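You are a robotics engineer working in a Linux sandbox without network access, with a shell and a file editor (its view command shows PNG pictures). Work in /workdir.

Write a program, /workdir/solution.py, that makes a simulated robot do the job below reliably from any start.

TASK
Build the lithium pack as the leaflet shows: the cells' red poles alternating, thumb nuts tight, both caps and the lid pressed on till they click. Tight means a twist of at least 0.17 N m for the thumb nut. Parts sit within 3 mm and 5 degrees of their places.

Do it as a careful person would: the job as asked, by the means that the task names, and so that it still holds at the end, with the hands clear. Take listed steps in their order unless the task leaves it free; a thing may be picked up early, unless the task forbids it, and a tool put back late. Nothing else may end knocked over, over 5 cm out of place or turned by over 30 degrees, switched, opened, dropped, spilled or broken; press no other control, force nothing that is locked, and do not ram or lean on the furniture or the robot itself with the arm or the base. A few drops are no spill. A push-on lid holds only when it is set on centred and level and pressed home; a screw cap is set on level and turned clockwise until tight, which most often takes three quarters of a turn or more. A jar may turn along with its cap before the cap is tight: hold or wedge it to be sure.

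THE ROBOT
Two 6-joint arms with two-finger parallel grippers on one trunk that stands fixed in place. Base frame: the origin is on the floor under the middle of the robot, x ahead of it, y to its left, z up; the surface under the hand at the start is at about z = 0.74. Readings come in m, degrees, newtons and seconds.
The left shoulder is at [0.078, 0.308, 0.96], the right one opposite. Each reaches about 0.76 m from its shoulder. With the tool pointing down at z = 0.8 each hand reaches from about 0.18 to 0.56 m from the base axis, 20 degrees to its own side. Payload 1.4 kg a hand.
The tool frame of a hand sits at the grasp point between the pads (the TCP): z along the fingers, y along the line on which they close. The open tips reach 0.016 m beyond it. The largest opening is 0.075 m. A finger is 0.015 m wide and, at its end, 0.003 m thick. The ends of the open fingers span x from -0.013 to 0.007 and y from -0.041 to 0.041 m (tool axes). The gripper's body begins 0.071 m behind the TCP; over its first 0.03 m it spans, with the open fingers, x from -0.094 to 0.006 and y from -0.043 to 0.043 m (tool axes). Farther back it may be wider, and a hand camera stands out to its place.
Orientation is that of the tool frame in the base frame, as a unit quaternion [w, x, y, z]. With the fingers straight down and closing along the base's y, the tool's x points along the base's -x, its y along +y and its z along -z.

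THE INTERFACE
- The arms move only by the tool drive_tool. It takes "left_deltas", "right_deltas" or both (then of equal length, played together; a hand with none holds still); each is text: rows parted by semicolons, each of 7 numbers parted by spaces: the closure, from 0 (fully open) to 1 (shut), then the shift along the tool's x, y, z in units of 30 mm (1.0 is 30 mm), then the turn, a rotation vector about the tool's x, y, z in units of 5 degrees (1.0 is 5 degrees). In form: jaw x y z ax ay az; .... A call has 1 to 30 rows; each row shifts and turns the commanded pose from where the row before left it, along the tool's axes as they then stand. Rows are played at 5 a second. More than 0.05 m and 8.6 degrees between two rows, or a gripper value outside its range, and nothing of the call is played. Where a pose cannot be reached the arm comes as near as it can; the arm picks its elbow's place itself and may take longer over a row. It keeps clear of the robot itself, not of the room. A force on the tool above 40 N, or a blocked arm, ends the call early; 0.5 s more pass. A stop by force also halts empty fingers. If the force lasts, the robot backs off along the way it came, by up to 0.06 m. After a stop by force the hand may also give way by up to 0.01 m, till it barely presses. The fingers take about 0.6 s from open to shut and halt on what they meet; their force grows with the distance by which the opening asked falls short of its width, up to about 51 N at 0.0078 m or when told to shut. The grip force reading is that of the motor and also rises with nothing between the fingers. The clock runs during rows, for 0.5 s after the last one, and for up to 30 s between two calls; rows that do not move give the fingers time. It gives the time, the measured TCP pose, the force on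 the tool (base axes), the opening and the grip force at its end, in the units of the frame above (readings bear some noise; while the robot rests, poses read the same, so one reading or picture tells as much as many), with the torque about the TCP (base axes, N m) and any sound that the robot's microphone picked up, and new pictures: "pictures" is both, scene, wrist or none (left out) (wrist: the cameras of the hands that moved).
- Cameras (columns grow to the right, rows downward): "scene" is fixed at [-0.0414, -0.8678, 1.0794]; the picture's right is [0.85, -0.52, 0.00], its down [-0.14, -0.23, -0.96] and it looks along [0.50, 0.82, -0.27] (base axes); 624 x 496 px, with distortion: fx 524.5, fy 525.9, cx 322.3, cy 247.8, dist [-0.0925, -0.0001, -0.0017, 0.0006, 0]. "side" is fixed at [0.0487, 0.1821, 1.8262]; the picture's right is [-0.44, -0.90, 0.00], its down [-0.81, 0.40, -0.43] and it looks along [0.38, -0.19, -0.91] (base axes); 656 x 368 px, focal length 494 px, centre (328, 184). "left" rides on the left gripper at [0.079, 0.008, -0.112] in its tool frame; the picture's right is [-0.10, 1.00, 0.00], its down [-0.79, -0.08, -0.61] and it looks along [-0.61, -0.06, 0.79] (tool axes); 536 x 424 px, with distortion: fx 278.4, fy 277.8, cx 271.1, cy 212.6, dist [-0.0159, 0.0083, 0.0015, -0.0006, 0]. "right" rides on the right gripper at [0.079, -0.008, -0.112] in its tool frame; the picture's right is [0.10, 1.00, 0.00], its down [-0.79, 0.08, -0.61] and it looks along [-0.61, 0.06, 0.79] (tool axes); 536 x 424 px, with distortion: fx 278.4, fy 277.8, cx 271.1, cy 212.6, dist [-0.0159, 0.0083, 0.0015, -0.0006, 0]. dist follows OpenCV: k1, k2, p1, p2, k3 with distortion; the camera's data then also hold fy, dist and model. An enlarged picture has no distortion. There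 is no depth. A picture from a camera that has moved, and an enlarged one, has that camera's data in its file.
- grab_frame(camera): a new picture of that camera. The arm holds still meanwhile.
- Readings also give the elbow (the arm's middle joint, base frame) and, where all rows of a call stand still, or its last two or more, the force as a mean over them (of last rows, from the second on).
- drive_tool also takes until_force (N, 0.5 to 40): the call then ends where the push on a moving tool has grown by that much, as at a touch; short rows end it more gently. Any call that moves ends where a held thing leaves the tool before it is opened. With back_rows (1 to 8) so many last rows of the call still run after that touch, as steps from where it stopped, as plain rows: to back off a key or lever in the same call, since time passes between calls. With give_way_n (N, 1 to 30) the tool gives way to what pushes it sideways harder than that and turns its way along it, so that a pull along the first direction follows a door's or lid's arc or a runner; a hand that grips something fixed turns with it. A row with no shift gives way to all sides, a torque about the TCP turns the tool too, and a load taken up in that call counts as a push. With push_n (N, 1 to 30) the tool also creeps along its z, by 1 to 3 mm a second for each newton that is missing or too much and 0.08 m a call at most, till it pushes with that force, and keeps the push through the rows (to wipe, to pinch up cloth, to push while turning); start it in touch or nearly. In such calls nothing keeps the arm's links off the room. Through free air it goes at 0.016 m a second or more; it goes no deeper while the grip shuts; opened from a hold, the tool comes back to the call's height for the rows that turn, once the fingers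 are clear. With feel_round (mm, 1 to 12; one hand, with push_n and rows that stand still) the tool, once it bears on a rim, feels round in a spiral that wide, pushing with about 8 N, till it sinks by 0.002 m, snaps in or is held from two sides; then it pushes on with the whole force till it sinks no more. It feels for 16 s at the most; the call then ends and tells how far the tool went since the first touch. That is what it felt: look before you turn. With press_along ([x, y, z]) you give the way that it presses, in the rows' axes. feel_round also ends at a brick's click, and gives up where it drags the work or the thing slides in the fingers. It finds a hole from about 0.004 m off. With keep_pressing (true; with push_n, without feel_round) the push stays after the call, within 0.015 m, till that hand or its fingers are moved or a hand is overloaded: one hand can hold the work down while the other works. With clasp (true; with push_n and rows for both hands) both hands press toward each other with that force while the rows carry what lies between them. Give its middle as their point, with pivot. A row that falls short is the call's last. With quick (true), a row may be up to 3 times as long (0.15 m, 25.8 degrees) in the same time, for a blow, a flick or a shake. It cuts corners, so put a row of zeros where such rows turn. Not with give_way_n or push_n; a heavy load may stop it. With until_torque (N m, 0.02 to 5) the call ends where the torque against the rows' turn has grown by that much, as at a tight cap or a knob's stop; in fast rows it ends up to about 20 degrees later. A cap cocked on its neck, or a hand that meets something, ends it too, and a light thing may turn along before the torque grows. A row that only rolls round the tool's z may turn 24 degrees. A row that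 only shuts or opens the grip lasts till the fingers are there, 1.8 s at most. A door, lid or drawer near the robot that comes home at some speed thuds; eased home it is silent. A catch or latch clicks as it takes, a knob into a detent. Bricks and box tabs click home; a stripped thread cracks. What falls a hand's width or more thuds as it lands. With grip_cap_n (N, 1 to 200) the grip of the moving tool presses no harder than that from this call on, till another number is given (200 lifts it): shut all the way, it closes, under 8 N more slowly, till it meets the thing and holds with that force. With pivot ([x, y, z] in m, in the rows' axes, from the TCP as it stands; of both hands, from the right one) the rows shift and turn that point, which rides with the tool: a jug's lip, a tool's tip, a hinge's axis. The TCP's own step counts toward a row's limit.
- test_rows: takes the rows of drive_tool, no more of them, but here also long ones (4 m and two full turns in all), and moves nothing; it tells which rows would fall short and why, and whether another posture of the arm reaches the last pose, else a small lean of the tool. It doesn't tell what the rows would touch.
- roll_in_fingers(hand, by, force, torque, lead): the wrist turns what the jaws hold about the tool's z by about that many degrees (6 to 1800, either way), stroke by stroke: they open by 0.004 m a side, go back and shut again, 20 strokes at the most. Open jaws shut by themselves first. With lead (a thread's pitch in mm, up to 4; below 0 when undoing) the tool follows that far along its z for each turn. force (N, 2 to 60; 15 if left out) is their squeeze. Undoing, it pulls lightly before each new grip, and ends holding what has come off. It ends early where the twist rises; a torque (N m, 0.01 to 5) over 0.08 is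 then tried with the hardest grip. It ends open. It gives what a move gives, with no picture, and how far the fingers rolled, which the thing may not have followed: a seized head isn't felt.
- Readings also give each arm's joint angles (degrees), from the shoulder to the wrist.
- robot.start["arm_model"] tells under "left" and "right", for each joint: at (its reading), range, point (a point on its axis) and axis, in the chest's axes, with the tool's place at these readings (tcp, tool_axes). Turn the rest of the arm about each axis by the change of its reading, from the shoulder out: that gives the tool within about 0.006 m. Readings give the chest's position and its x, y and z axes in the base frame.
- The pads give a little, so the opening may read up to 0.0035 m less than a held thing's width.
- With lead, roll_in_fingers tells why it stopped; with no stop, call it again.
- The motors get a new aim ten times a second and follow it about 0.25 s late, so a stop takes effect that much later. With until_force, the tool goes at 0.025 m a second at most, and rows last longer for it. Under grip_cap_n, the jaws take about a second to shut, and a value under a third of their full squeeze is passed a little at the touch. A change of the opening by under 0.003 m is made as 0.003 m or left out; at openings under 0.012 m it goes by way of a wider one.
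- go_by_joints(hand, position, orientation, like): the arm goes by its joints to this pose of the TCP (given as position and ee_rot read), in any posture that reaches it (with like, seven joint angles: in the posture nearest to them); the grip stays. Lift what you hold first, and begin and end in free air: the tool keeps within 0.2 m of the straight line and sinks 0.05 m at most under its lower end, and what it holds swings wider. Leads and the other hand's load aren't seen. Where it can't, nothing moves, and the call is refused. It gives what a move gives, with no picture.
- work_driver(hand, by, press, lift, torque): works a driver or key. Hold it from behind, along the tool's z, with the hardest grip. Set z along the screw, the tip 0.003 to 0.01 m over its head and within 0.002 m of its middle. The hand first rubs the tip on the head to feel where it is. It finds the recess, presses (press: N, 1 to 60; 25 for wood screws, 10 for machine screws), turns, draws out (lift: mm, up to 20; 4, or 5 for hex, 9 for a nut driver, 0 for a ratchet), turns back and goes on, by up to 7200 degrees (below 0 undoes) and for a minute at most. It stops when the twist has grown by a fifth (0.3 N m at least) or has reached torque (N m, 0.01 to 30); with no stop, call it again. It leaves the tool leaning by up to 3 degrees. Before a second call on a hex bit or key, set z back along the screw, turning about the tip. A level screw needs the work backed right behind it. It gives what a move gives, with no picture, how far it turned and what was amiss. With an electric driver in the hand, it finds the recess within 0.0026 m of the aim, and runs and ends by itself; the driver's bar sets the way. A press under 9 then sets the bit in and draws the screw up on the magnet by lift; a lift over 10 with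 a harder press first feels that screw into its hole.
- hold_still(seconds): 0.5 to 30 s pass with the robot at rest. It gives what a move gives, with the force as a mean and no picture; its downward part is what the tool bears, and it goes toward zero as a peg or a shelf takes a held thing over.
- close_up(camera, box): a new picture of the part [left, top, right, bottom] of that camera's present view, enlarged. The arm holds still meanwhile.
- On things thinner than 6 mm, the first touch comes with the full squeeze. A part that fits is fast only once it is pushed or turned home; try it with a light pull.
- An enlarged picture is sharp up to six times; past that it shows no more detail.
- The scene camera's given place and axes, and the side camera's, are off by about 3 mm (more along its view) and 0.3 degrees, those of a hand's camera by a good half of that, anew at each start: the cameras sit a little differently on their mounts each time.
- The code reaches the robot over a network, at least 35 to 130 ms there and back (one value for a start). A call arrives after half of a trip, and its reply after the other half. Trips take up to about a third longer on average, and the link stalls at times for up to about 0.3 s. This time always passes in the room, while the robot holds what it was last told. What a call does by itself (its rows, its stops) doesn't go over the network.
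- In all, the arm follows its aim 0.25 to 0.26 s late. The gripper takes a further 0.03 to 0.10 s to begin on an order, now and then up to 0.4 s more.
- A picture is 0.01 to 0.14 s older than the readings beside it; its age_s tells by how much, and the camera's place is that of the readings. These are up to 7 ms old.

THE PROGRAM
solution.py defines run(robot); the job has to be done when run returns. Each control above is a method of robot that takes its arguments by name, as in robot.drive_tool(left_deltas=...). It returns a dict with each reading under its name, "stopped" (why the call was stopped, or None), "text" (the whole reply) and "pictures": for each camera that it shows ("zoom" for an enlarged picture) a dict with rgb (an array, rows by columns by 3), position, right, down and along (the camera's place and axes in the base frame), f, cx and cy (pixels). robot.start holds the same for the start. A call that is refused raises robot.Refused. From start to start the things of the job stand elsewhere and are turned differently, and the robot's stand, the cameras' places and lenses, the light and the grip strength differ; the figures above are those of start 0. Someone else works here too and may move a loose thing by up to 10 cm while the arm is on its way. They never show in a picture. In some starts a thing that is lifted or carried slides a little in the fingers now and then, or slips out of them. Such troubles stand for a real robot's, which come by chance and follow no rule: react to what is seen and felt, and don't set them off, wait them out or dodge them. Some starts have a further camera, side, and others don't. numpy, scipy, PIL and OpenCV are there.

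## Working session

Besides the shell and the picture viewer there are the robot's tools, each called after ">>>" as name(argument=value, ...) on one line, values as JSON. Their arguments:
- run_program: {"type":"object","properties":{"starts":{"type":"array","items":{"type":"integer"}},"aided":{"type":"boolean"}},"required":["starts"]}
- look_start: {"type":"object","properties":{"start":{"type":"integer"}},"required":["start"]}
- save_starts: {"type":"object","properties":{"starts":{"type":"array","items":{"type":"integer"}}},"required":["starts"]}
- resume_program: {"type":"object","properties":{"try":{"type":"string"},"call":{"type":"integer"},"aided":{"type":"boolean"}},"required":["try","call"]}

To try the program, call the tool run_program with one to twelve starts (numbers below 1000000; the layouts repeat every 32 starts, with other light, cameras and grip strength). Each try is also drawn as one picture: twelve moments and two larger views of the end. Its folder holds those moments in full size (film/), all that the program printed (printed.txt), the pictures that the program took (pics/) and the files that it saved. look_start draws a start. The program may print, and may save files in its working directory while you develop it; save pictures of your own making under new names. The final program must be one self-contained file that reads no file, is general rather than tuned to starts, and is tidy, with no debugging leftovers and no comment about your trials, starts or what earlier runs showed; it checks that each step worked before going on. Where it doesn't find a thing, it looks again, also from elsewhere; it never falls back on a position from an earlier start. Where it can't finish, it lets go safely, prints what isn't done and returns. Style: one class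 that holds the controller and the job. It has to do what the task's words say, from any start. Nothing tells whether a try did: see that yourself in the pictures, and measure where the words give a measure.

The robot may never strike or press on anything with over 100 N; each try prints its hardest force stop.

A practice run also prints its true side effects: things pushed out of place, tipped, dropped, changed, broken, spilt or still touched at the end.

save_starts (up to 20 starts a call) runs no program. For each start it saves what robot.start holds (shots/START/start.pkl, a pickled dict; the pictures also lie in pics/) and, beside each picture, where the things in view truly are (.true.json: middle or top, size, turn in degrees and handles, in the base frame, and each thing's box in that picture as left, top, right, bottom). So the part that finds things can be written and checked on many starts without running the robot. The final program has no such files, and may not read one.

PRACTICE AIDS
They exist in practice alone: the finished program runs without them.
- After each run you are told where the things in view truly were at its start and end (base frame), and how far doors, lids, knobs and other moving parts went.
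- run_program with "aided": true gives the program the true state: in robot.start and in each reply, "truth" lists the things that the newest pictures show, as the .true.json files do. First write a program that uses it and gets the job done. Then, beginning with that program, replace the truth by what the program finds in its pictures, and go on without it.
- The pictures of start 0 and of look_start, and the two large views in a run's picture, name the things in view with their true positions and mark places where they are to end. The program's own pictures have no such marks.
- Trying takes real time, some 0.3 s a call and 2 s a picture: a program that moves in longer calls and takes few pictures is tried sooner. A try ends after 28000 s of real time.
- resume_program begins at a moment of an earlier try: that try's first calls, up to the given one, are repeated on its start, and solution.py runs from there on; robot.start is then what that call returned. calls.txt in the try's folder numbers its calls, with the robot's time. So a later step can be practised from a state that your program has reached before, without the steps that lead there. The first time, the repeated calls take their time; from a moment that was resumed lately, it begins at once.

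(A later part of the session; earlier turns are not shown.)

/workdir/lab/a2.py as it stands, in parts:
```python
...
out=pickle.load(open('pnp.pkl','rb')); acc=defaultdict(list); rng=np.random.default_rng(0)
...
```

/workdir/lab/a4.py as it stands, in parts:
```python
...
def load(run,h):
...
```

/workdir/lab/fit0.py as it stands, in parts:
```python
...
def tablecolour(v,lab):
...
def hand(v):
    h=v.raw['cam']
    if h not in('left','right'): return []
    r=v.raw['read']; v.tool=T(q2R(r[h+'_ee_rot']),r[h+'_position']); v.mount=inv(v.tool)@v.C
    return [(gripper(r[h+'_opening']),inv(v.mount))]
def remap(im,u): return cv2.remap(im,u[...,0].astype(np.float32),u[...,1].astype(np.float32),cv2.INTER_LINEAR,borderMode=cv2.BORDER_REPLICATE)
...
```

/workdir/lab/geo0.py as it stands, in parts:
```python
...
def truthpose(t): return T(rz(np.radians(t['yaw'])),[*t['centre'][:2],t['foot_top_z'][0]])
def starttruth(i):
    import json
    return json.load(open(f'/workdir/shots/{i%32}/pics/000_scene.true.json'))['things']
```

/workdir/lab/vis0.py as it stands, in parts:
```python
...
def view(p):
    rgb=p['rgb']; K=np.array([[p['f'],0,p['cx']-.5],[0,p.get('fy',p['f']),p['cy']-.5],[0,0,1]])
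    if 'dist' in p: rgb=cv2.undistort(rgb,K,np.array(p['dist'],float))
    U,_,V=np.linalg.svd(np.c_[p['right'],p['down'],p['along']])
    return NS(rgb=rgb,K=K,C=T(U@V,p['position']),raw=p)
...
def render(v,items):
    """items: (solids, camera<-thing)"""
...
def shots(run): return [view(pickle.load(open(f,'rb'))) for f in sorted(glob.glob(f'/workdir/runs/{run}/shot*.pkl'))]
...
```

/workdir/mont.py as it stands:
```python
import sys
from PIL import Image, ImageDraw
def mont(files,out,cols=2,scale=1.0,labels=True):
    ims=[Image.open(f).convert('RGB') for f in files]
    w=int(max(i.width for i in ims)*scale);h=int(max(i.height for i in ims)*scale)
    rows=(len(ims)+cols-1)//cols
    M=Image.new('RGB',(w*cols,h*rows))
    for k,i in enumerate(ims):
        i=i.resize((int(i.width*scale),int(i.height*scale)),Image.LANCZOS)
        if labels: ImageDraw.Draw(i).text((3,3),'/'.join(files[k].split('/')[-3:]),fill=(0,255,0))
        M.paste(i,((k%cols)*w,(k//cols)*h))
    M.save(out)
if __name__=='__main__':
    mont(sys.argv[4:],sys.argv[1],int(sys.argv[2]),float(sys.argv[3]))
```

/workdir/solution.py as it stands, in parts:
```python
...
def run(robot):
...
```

View /workdir/tmp/m.png

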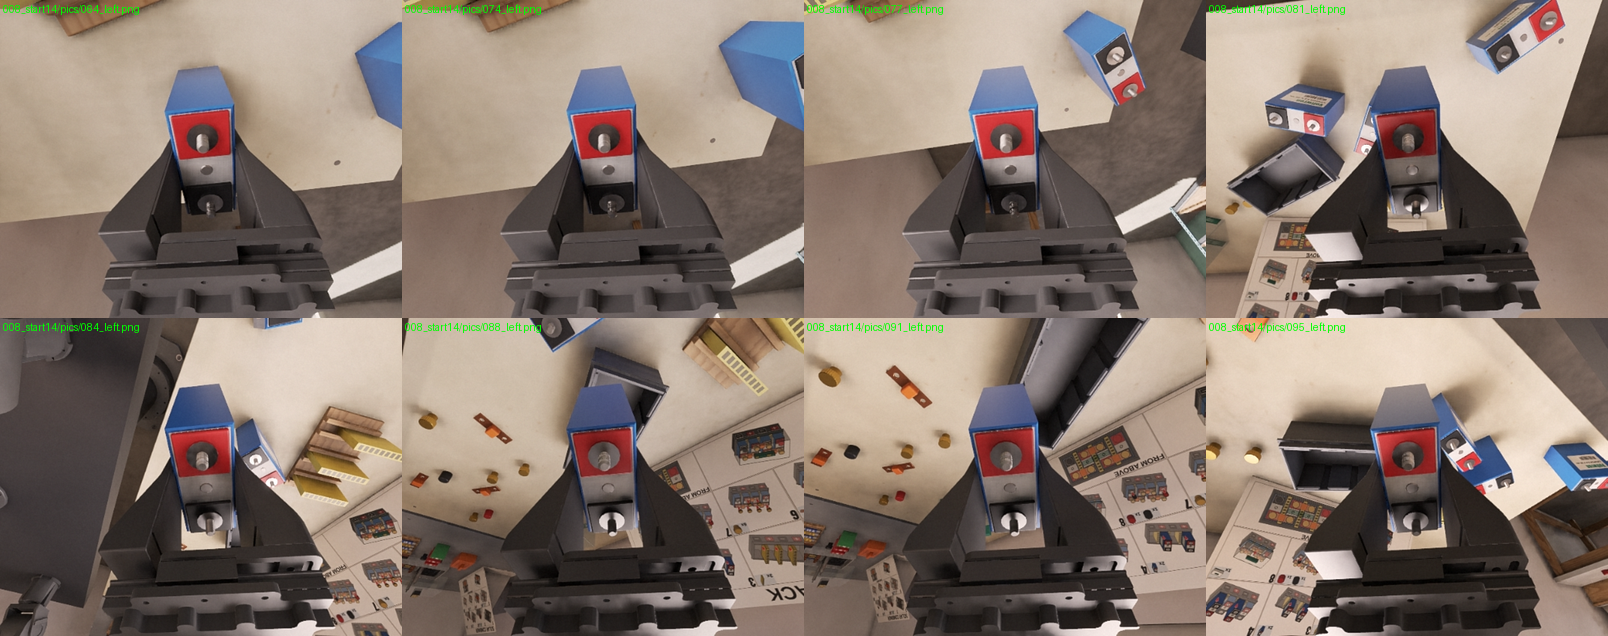

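```bash
cd /workdir
ls runs/005_start0/pics/*.png runs/004_start2/pics/*.png | tr '\n' ' '; python3 mont.py tmp/m.png 4 0.75 $(ls runs/005_start0/pics/*.png | sed -n '5,20p')
```

```text
runs/004_start2/pics/000_left.png runs/004_start2/pics/000_right.png runs/004_start2/pics/000_scene.png runs/004_start2/pics/000_side.png runs/004_start2/pics/001_zoom.png runs/004_start2/pics/003_right.png runs/004_start2/pics/004_zoom.png runs/004_start2/pics/006_right.png runs/004_start2/pics/007_zoom.png runs/004_start2/pics/008_zoom.png runs/004_start2/pics/012_right.png runs/004_start2/pics/013_zoom.png runs/004_start2/pics/014_zoom.png runs/004_start2/pics/018_right.png runs/004_start2/pics/019_zoom.png runs/004_start2/pics/021_right.png runs/004_start2/pics/022_zoom.png runs/004_start2/pics/024_left.png runs/004_start2/pics/025_zoom.png runs/004_start2/pics/028_left.png runs/004_start2/pics/029_zoom.png runs/004_start2/pics/031_left.png runs/004_start2/pics/032_zoom.png runs/005_start0/pics/000_left.png runs/005_start0/pics/000_right.png runs/005_start0/pics/000_scene.png runs/005_start0/pics/000_side.png runs/005_start0/pics/002_zoom.png runs/005_start0/pics/003_zoom.png runs/005_start0/pics/006_zoom.png runs/005_start0/pics/007_zoom.png runs/005_start0/pics/009_zoom.png runs/005_start0/pics/013_right.png runs/005_start0/pics/014_zoom.png runs/005_start0/pics/017_right.png runs/005_start0/pics/018_zoom.png runs/005_start0/pics/022_left.png runs/005_start0/pics/023_zoom.png 
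```

View /workdir/tmp/m.png

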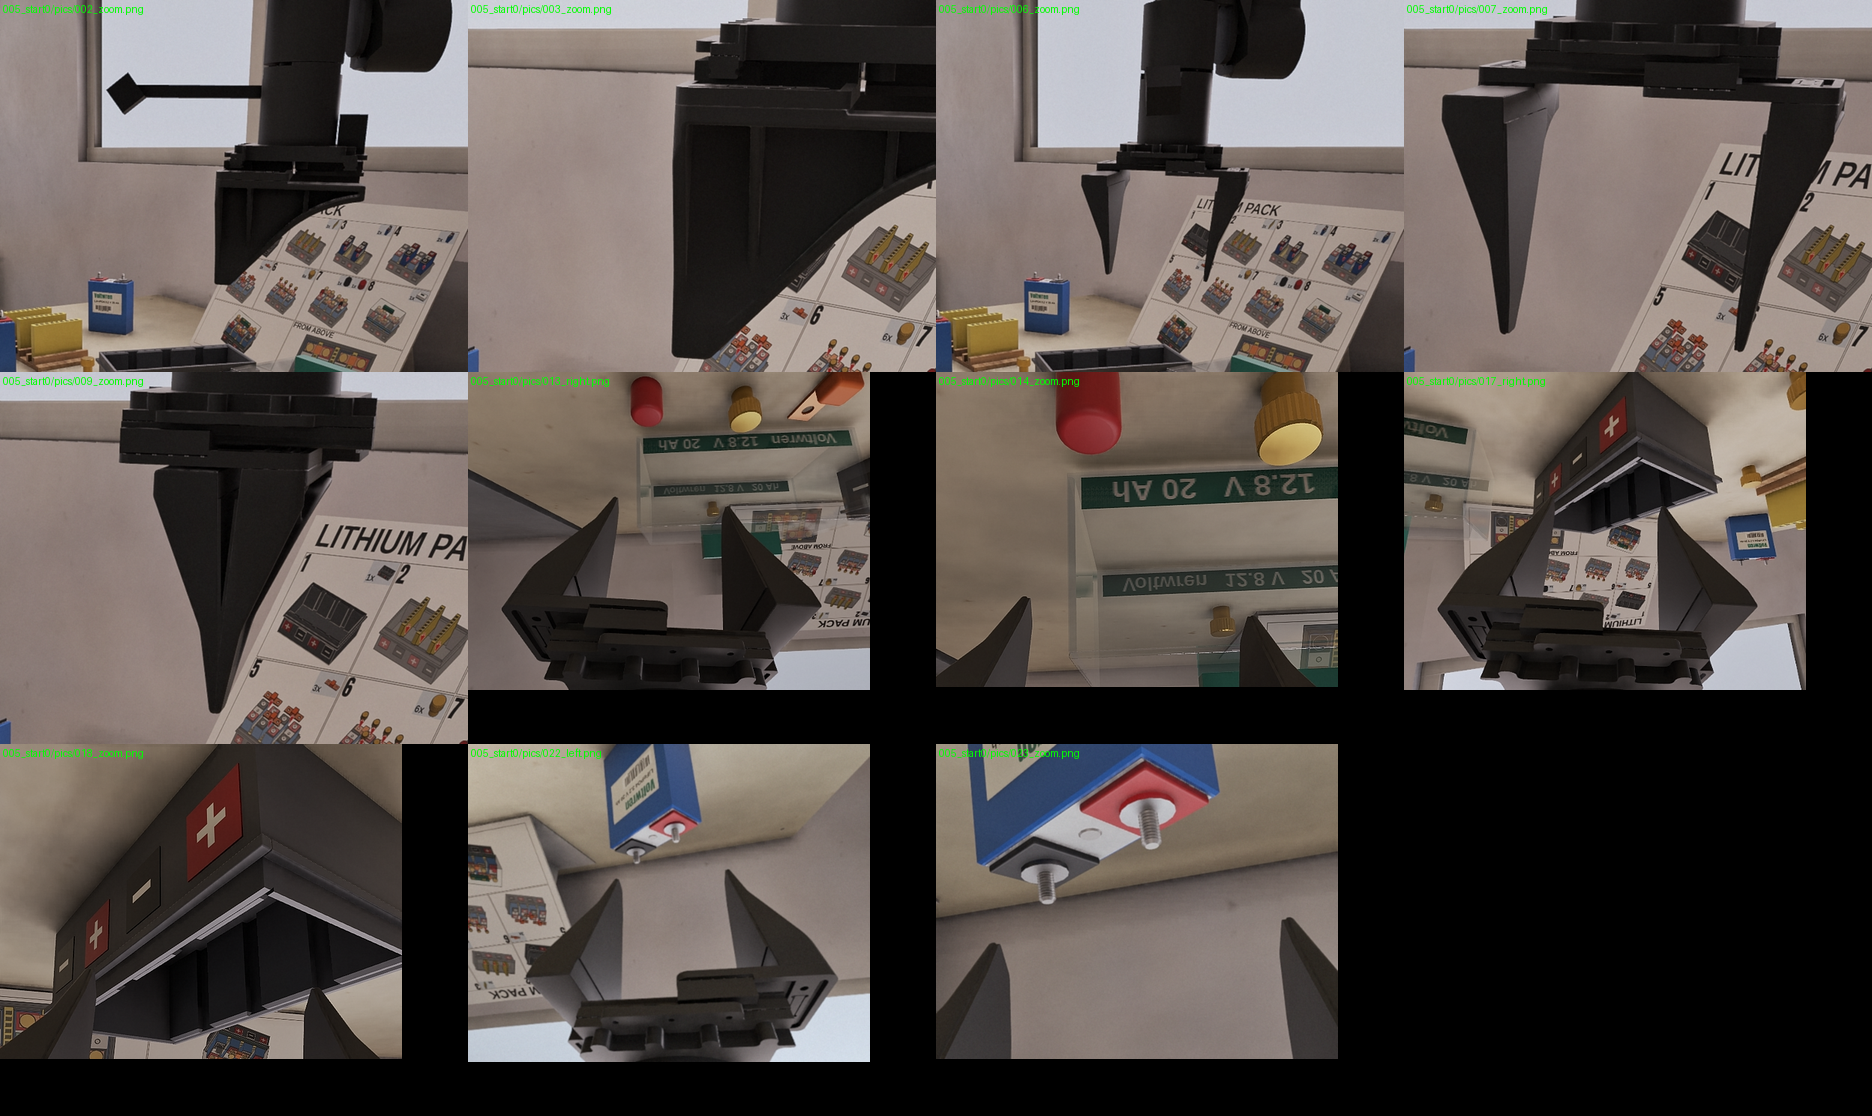

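```bash
cd /workdir/lab; cat > a6.py <<'E'
from a4 import *
cal={}
for run in('006_start2','006_start14','006_start4'):
    st=pickle.load(open(f'../shots/{run.split("start")[1]}/start.pkl','rb'))
    for h in('left','right'):
        A=Arm(st,h); D=load(run,h)
        def prep(d):
            F,P,ax=A.fk(d.q,True); d.F=F
            com=[(P[1]+P[2])/2,(P[2]+P[3])/2,P[4],P[5]+0.03*F[:3,2]]; m=[0.9,0.7,0.5,0.9]; first=[1,2,3,5]
            d.tau=np.array([sum(mm*9.81*np.cross(c-P[j],[0,0,-1])@ax[j] for c,mm,f in zip(com,m,first) if f>=j) for j in range(6)])
        for d in D: prep(d)
        def cam(x,d): return T(rot(x[21:24]),x[18:21])@A.fk(d.q+x[:6]+x[12:18]*d.tau)@inv(d.F)@d.C@T(rot(x[9:12]),x[6:9])
        def err(x,d):
            E=inv(cam(x,d))@d.Ct; return np.r_[E[:3,3],rv(E[:3,:3])]
        Ls=[np.linalg.cholesky(np.linalg.inv(d.S+np.diag([3e-4]*3+[1e-3]*3)**2)).T for d in D]
        sd=np.r_[[.05]*6,[.002]*3,[.003]*3,[.02]*6,[.03]*3,[.02]*3]
        x=least_squares(lambda x:np.concatenate([L@err(x,d) for L,d in zip(Ls,D)]+[x/sd]),np.zeros(24),loss='soft_l1').x
        print(run,h,'off',np.degrees(x[:6]),'mount',x[6:9]*1e3,np.degrees(x[9:12]),'sag',np.degrees(x[12:18]),'base',x[18:21]*1e3,np.degrees(x[21:]))
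        for i,f in enumerate(sorted(glob.glob(f'../runs/{run}/shot*.pkl'))):
            p=pickle.load(open(f,'rb'))
            if p['cam']!=h: continue
            d=NS(q=np.radians(np.array(p['read'][h+'_joint angles'])[J]),C=view(p).C); prep(d); cal[run,i]=(cam(x,d),T(rot(x[9:12]),x[6:9]))
pickle.dump(cal,open('cal.pkl','wb'))
E
OPENBLAS_NUM_THREADS=1 python3 a6.py
cat > a7.py <<'E'
from fit0 import *
cal=pickle.load(open('cal.pkl','rb'))
def ortho(v,C,x0,x1,y0,y1,z,res=0.001):
    X,Y=np.meshgrid(np.arange(x1,x0,-res),np.arange(y1,y0,-res),indexing='ij')
    P=app(inv(C),np.stack([X,Y,0*X+z],-1)); u=pix(v.K,P); u[P[...,2]<0.02]=-99
    return cv2.remap(v.rgb,u[...,0].astype(np.float32),u[...,1].astype(np.float32),cv2.INTER_LINEAR)
if __name__=='__main__':
    ims=[]
    for run in('006_start2','006_start14','006_start4'):
        V=shots(run); st=[]
        for i,v in enumerate(V):
            if v.raw['tag']!='full': continue
            lab,_,_=render(v,hand(v)); m=cv2.dilate((lab>=0).astype(np.uint8),np.ones((15,15)))>0; v.rgb=v.rgb.copy(); v.rgb[m]=0
            o=ortho(v,cal[run,i][0],0.1,1.0,-0.85,0.7,0.74,0.002).astype(np.float32); o[(o<3).all(2)]=np.nan; st.append(o)
        ims.append(np.nan_to_num(np.nanmedian(np.array(st),0)))
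    cv2.imwrite('../tmp/m.png',np.vstack(ims)[...,::-1])
E
OPENBLAS_NUM_THREADS=1 python3 a7.py 2>/dev/null
```

```text
006_start2 left off [-0.22  0.07 -0.37  3.12  0.35  1.03] mount [ 1.68 -0.34  0.24] [ 0.   -0.09 -0.11] sag [0.   0.06 0.06 0.43 1.11 0.  ] base [21.25 -3.4  -3.95] [-0.09 -0.57 -0.1 ]
006_start2 right off [-0.13 -0.53 -0.02  5.98  0.54  2.96] mount [-0.71  0.24 -2.01] [ 0.01 -0.23 -0.09] sag [-0.    0.1   0.03  0.79  1.03  0.  ] base [ 42.87  -2.39 -11.08] [-0.15 -1.1   0.16]
006_start14 left off [-0.2  -0.4  -0.19  3.98 -0.59 -0.71] mount [-0.65  0.69  2.66] [ 0.   -0.12 -0.06] sag [-0.    0.09  0.06  0.62  1.06  0.  ] base [25.84  1.2  -6.1 ] [ 0.05 -0.57 -0.12]
006_start14 right off [ 0.15  0.03 -0.33  0.79  0.96 -1.4 ] mount [-1.14  1.66 -2.23] [ 0.23 -0.    0.01] sag [-0.    0.07  0.1   0.41  0.95 -0.  ] base [22.43  1.34 -5.32] [-0.03 -1.15  0.16]
006_start4 left off [-0.14 -0.72  0.72 -2.77 -0.85  0.13] mount [ 1.37 -1.11 -1.37] [-0.17  0.01 -0.02] sag [ 0.    0.07 -0.14  0.66  0.93  0.  ] base [-6.81  5.03 -2.89] [ 0.32 -0.22  0.08]
006_start4 right off [-0.12 -0.28 -0.19  0.9   0.12  0.53] mount [1.34 1.07 0.32] [-0.12  0.11  0.06] sag [ 0.    0.06  0.04  0.39  1.03 -0.  ] base [12.2  -1.63 -4.86] [-0.11 -0.55  0.06]
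```

View /workdir/tmp/m.png

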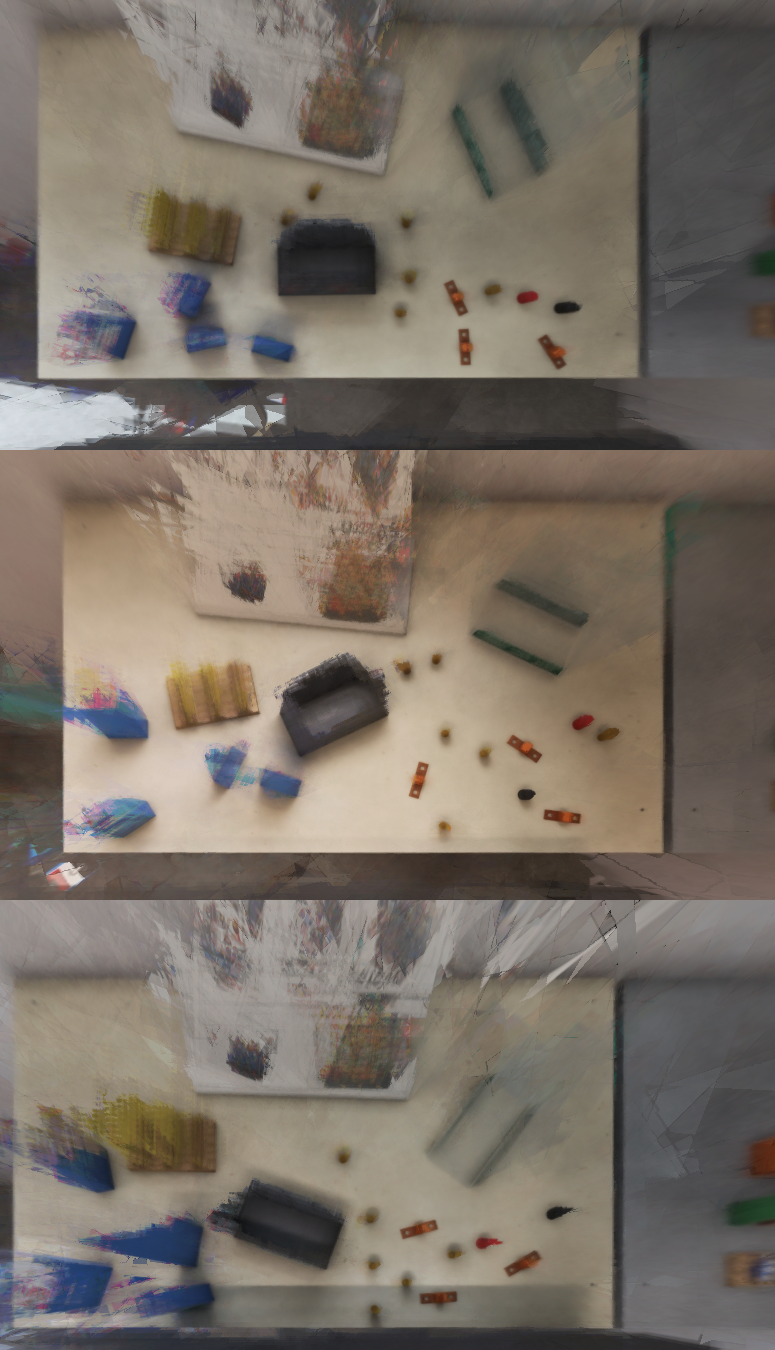

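```bash
cd /workdir/lab; cat > a8.py <<'E'
from fit0 import *
cal=pickle.load(open('cal.pkl','rb'))
LID={'006_start2':(0.70,-0.29),'006_start14':(0.645,-0.35),'006_start4':(0.53,-0.27)}
ims=[]
for run,c in LID.items():
    V=shots(run); L=[]
    for i,v in enumerate(V):
        if v.raw['tag']!='full': continue
        X=app(inv(cal[run,i][0]),np.array([[*c,0.74],[*c,0.85]])); 
        if X[:,2].min()<0.05: continue
        u=pix(v.K,X); lab,_,_=render(v,hand(v))
        if (u>40).all() and (u<[496,384]).all() and all(lab[int(a[1]),int(a[0])]<0 for a in u): L.append((X[0,2],i))
    L.sort(); print(run,[(round(a,2),i) for a,i in L])
    for _,i in (L*4)[:4]:
        im=V[i].rgb.copy(); cv2.putText(im,f'{run} {i}',(5,15),0,.5,(0,255,0)); ims.append(im)
cv2.imwrite('../tmp/m.png',np.vstack([np.hstack(ims[k:k+4]) for k in range(0,len(ims),4)])[...,::-1])
E
OPENBLAS_NUM_THREADS=1 python3 a8.py
```

```text
006_start2 [(np.float64(0.46), 82), (np.float64(0.49), 94), (np.float64(0.65), 80)]
006_start14 [(np.float64(0.39), 113), (np.float64(0.41), 103), (np.float64(0.41), 88), (np.float64(0.42), 79), (np.float64(0.45), 111), (np.float64(0.49), 101), (np.float64(0.53), 117), (np.float64(0.54), 123), (np.float64(0.54), 109), (np.float64(0.55), 96), (np.float64(0.55), 77), (np.float64(0.6), 62), (np.float64(0.67), 52), (np.float64(0.7), 59), (np.float64(0.72), 44), (np.float64(0.73), 18)]
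006_start4 [(np.float64(0.39), 68), (np.float64(0.42), 111), (np.float64(0.48), 25), (np.float64(0.48), 78), (np.float64(0.55), 101), (np.float64(0.57), 32), (np.float64(0.7), 57)]
```

View /workdir/tmp/m.png

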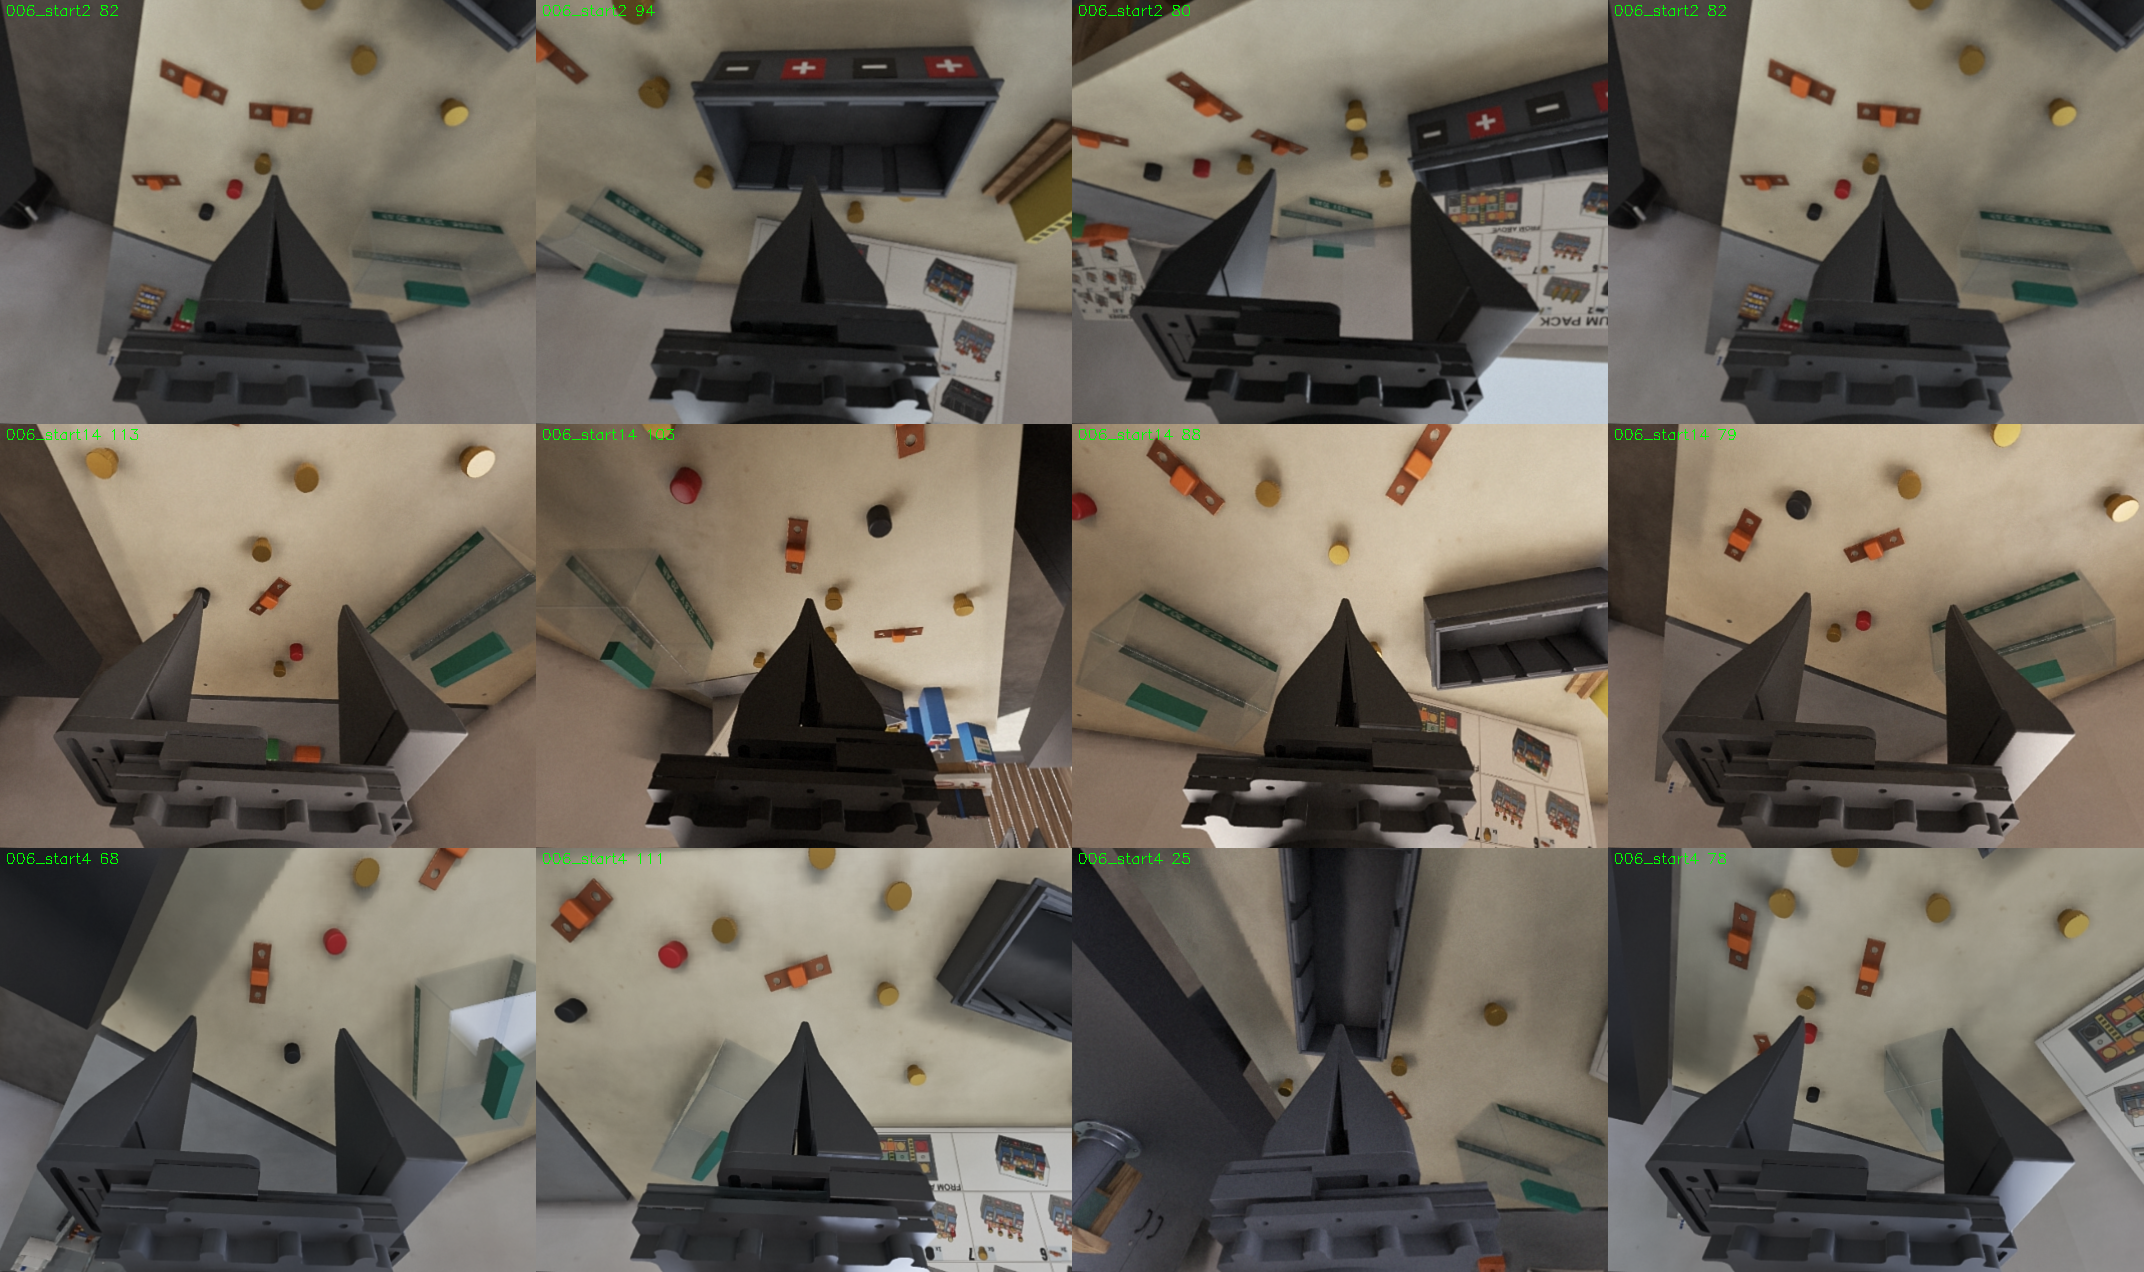

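```bash
cd /workdir/lab; cat > a9.py <<'E'
from fit0 import *
from scipy.optimize import least_squares
cal=pickle.load(open('cal.pkl','rb')); run='006_start14'; V=shots(run)
def ray(i,u):
    C=cal[run,i][0]; return C[:3,3],C[:3,:3]@np.linalg.inv(V[i].K)@[*u,1]
def tri(*obs):
    A=0;b=0
    for i,u in obs:
        o,d=ray(i,u); d/=np.linalg.norm(d); P=np.eye(3)-np.outer(d,d); A=A+P; b=b+P@o
    X=np.linalg.solve(A,b); return X*1e3-[0,0,740]
print('strip end bottom',tri((88,(74,170)),(113,(477,108)),(79,(467,148))),'top',tri((88,(67,178)),(113,(484,116)),(79,(475,158))))
print('handle',tri((88,(63,258)),(113,(497,208))),tri((88,(135,286)),(113,(431,247))),tri((88,(54,276)),(113,(509,227))))
# views for rack + leaflet
ims=[]
for c in ((0.505,0.274,0.75),(0.68,0.07,0.80)):
    L=[]
    for i,v in enumerate(V):
        if v.raw['tag']!='full': continue
        X=app(inv(cal[run,i][0]),np.array([c])); u=pix(v.K,X)[0]; lab,_,_=render(v,hand(v))
        if X[0,2]>0 and 70<u[0]<466 and 60<u[1]<300 and (lab[int(u[1])-25:int(u[1])+25,max(0,int(u[0])-50):int(u[0])+50]<0).all(): L.append((X[0,2],i))
    L.sort(); print(L[:8])
    for _,i in (L*4)[:4]:
        im=V[i].rgb.copy(); cv2.putText(im,f'{i}',(5,15),0,.5,(0,255,0)); ims.append(im)
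cv2.imwrite('../tmp/m.png',np.vstack([np.hstack(ims[k:k+4]) for k in range(0,len(ims),4)])[...,::-1])
E
OPENBLAS_NUM_THREADS=1 python3 a9.py
```

```text
strip end bottom [ 383.37 -177.99  262.42] top [ 385.78 -179.05  262.17]
handle [1091.35 -695.63 -277.8 ] [ 527.93 -268.81  169.77] [1017.77 -634.69 -157.43]
[(np.float64(0.28491547816415075), 26), (np.float64(0.2992592334629852), 0), (np.float64(0.30382897881229254), 20), (np.float64(0.31038142561781606), 38), (np.float64(0.3275435444483301), 4), (np.float64(0.32979198603207105), 48), (np.float64(0.34139223014721487), 28), (np.float64(0.3416759833822157), 60)]
[(np.float64(0.3823217469039525), 42), (np.float64(0.3948594723267808), 96), (np.float64(0.4212034191477797), 52), (np.float64(0.4948224151559969), 74), (np.float64(0.4975041538185552), 107), (np.float64(0.5826842788730584), 119)]
```

View /workdir/tmp/m.png

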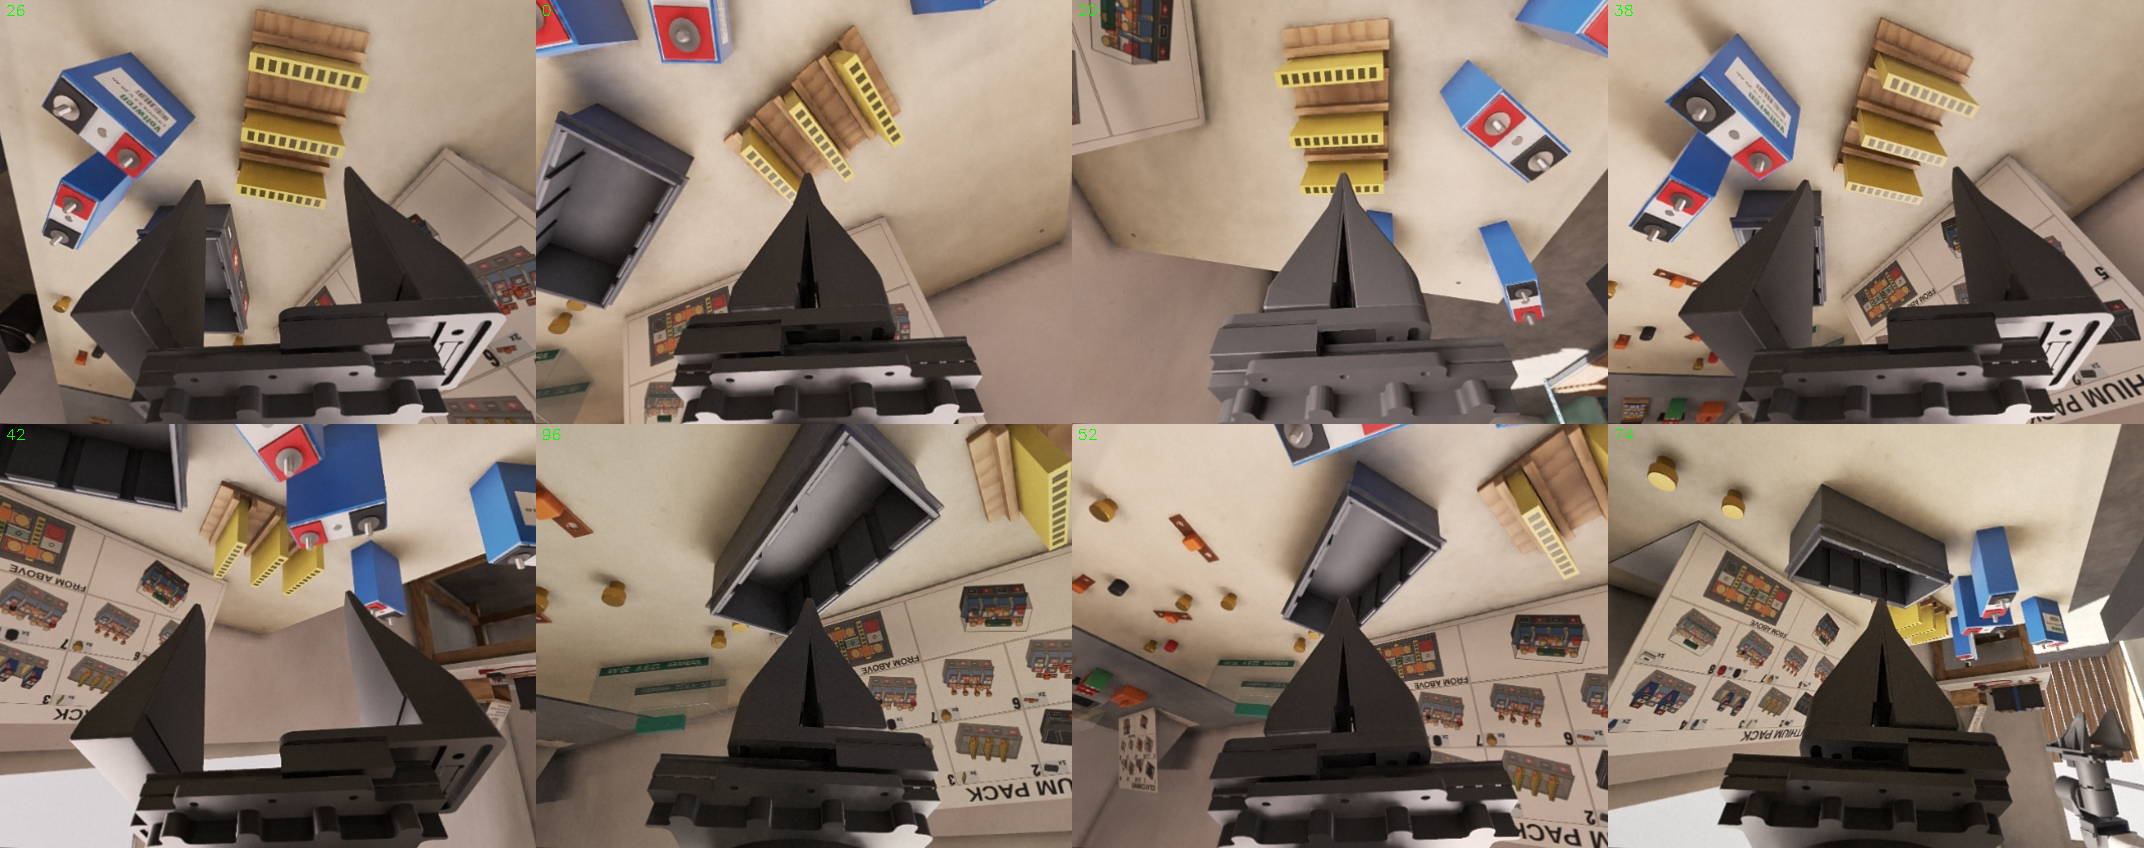

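```bash
cd /workdir/lab; cat > a9.py <<'E'
from fit0 import *
cal=pickle.load(open('cal.pkl','rb')); run='006_start14'; V=shots(run)
def ray(i,u):
    C=cal[run,i][0]; return C[:3,3]*1e3-[0,0,740],C[:3,:3]@np.linalg.inv(V[i].K)@[*u,1]
def onz(i,u,z):
    o,d=ray(i,u); return o+d*(z-o[2])/d[2]
def onp(i,u,p,n):
    o,d=ray(i,u); return o+d*((p-o)@n)/(d@n)
a,b=onz(88,(74,170),4),onz(88,(205,241),4); print('near strip',a,b,np.linalg.norm(a-b))
e=(b-a)/np.linalg.norm(b-a); n=np.array([e[1],-e[0],0]); n*=np.sign(n[0]); m=(a+b)/2
print('yaw',np.degrees(np.arctan2(e[1],e[0])),'centre',m+52*n)
loc=lambda X:np.array([(X-m)@e,(X-m)@n-52,X[2]])
print('strip top',loc(onp(88,(67,178),m,n)),loc(onp(88,(204,247),m,n)))
print('far',loc(onz(88,(54,223),4)),loc(onz(88,(198,283),4)))
for u in((63,258),(54,276),(135,286),(128,307)): print('handle',loc(onp(88,u,m+44*n,n)))
for u in((497,208),(431,247),(441,263),(509,227)): print('handle',loc(onp(113,u,m+44*n,n)))
W=truthpose(starttruth(14)[6]); f=lambda X:app(inv(W),(X+[0,0,740])/1e3)*1e3+[0,0,8]
for u in((256,10),(368,31)): print('rack',f(onz(26,u,0)))
for u in((212,29),(317,18)): print('rack',f(onz(20,u,0)))
st=pickle.load(open('../shots/0/start.pkl','rb'))
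def r2(c,u):
    p=st['pictures'][c]; K=np.array([[p['f'],0,p['cx']],[0,p.get('fy',p['f']),p['cy']],[0,0,1]]); x=cv2.undistortPoints(np.array([[u]],float),K,np.array(p.get('dist',[0]*5),float))[0,0]
    d=x[0]*p['right']+x[1]*p['down']+p['along']; return p['position'],d/np.linalg.norm(d)
A=0;b=0
for c,u in(('scene',(424,135)),('side',(181,29))):
    o,d=r2(c,u); P=np.eye(3)-np.outer(d,d); A=A+P; b=b+P@o
print('TL',np.linalg.solve(A,b))
for u in((222,141),(375,87)):
    o,d=r2('side',u); print(o+d*(0.742-o[2])/d[2])
E
OPENBLAS_NUM_THREADS=1 python3 a9.py 2>&1 | sed 's/  */ /g'; python3 - <<'E'
import sys; sys.path.insert(0,'/workdir/lab')
from PIL import Image
a=Image.open('/workdir/runs/005_start0/pics/002_zoom.png').crop((0,380,160,496)).resize((640,464),Image.LANCZOS)
import glob
b=Image.open('/workdir/runs/005_start0/pics/014_zoom.png')
m=Image.new('RGB',(640+1072,848)); m.paste(a,(0,0)); m.paste(b.resize((1072,840)),(640,0)); m.save('/workdir/tmp/m.png')
E
```

```text
near strip [ 547.18 -409.02 4. ] [ 627.74 -239.1 4. ] 188.05198950215694
yaw 64.63332007445824 centre [ 634.45 -346.34 4. ]
strip top [-92.12 -52. 21.58] [ 95.28 -52. 15.86]
far [-92.24 57.93 4. ] [134.98 41.39 4. ]
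handle [-44.75 -8. 91.18]
handle [-40.1 -8. 114.67]
handle [39.22 -8. 87.81]
handle [ 42.93 -8. 116.28]
handle [40.8 -8. 92.85]
handle [-41.68 -8. 93.15]
handle [-38.24 -8. 117.98]
handle [ 39.9 -8. 117.73]
rack [-84.74 -49.79 -0. ]
rack [-86.53 49.52 -0. ]
rack [82.64 49.67 -0. ]
rack [ 83.11 -49.77 -0. ]
TL [0.87 0.13 1. ]
[0.73 0.14 0.74]
[ 0.71 -0.28 0.74]
```

View /workdir/tmp/m.png

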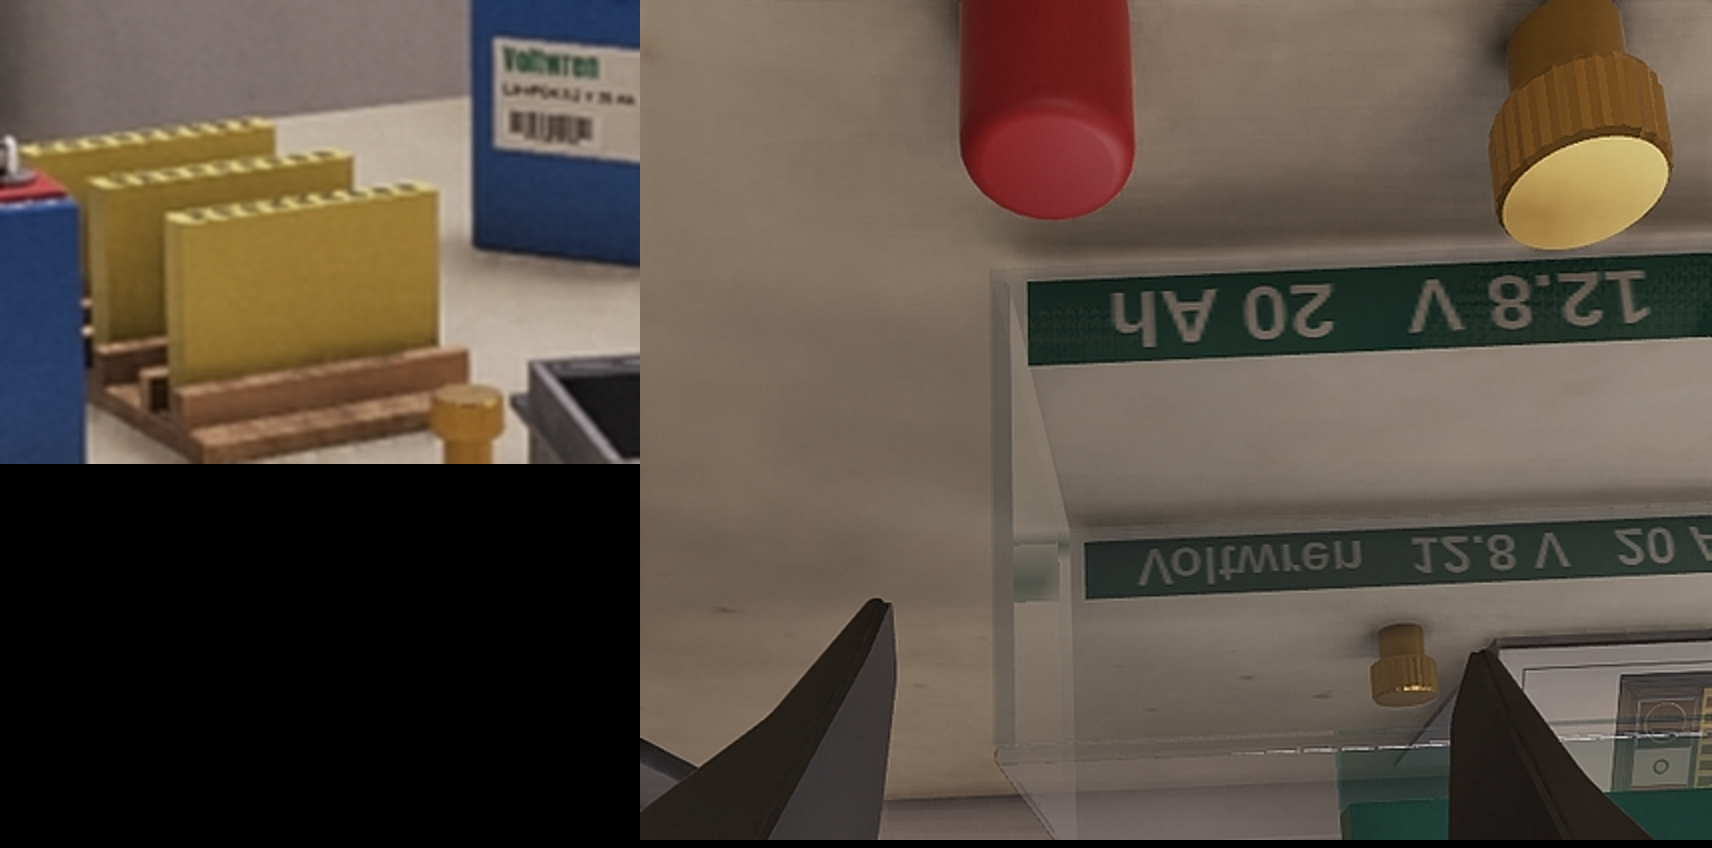

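```bash
cd /workdir
cat lab/a2.py | head -70; cd lab; OPENBLAS_NUM_THREADS=1 python3 - <<'E'
from fit0 import *
for run in('006_start2','006_start4'):
    V=shots(run); out=[]
    for i,v in enumerate(V[:40]):
        if v.raw['tag'].startswith('zoom'):
            a=V[i-1]; Hm=v.K@np.linalg.inv(a.K); w=cv2.warpPerspective(a.rgb,Hm,v.rgb.shape[1::-1]); out.append(v.rgb.mean()/w.mean())
    print(np.array(out))
    print(np.array([tablecolour(v,render(v,hand(v))[0])[1] for v in V if v.raw['tag']=='full' and v.raw['cam']=='left' and tablecolour(v,render(v,hand(v))[0]) is not None]))
E
```

```text
from fit0 import *
from collections import defaultdict
out=pickle.load(open('pnp.pkl','rb')); acc=defaultdict(list); rng=np.random.default_rng(0)
for run in('006_start2','006_start14','006_start4'):
    S=shots(run); tr=starttruth(int(run.split('start')[1])); things=[(build(KIND[t['name']]),truthpose(t)) for t in tr]
    for i,v in enumerate(S):
        C,q,med,tbl=out[run,i]
        if med>0.6: continue
        lab,near,tab=render(v,[(s,inv(C)@W) for s,W in things]+hand(v))
        names=np.array([t[2] for t in tab]+['table'])
        f=feat(cv2.GaussianBlur(v.rgb,(0,0),0.7)/tbl)
        for p in set(names)-{'grip'}:
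            m=cv2.erode((names==p)[lab].astype(np.uint8),np.ones((4,4)))>0
            if p=='table': m&=cv2.dilate(((lab>=0)&(names!='grip')[lab]).astype(np.uint8),np.ones((15,15)))>0
            if p=='dark': m&=cv2.erode(m.astype(np.uint8),np.ones((15,15)))==0
            x=f[m]; acc[p].append(x[rng.permutation(len(x))[:150]])
res={}
for p in acc:
    x=np.vstack(acc[p])
    if len(x)<20: continue
    mu=np.median(x,0); S=np.diag((1.5*np.median(abs(x-mu),0))**2)
    for _ in range(8):
        m=np.einsum('ni,ij,nj->n',x-mu,np.linalg.inv(S),x-mu); w=(m<16)/(1+m/12); mu=(w@x)/w.sum(); S=1.25*((x-mu).T*w)@(x-mu)/w.sum()
    sd=np.sqrt(np.diag(S)); print(p,len(x),mu,sd,(S/np.outer(sd,sd))[[0,0,1],[1,2,2]],(m<16).mean()); res[p]=(mu,S)
from fit0 import MU,COV
for k,p in enumerate(PAINTS):
    if p in res: MU[k]=res[p][0]; COV[k]=res[p][1]+np.diag([.02,.025,.1])**2
k=PAINTS.index('white'); MU[k]=[-.02,.09,.12]; COV[k]=np.diag([.035,.035,.22])**2
pickle.dump((MU,COV),open('colours.pkl','wb'))
[1.03 1.17 0.91 0.93 0.97 1.15 1.06 1.01 1.1  1.   1.08 1.07 0.94 1.06 0.98 1.   1.03 0.98 1.15]
[150. 158. 175. 176. 176. 144. 158. 165. 156. 172. 162. 148. 155. 157. 163. 163. 151. 158. 160. 150. 157. 164. 170. 139. 154. 158. 150. 173. 165. 153. 175. 154. 166.
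 172.]
[1.04 1.1  1.   1.14 1.05 1.11 1.01 1.14 1.12 0.97 1.01 0.98 1.04 1.03 1.06 0.92 1.13]
[146.  130.  145.  133.  141.  141.5 136.  140.  138.  136.  129.  160.  140.  132.  130.  143.  146.  157.  146.  147.  130.  157.  144.  148.  145.  146.  168.  131.
 125.  140.  135.  132.  139.  134. ]
```

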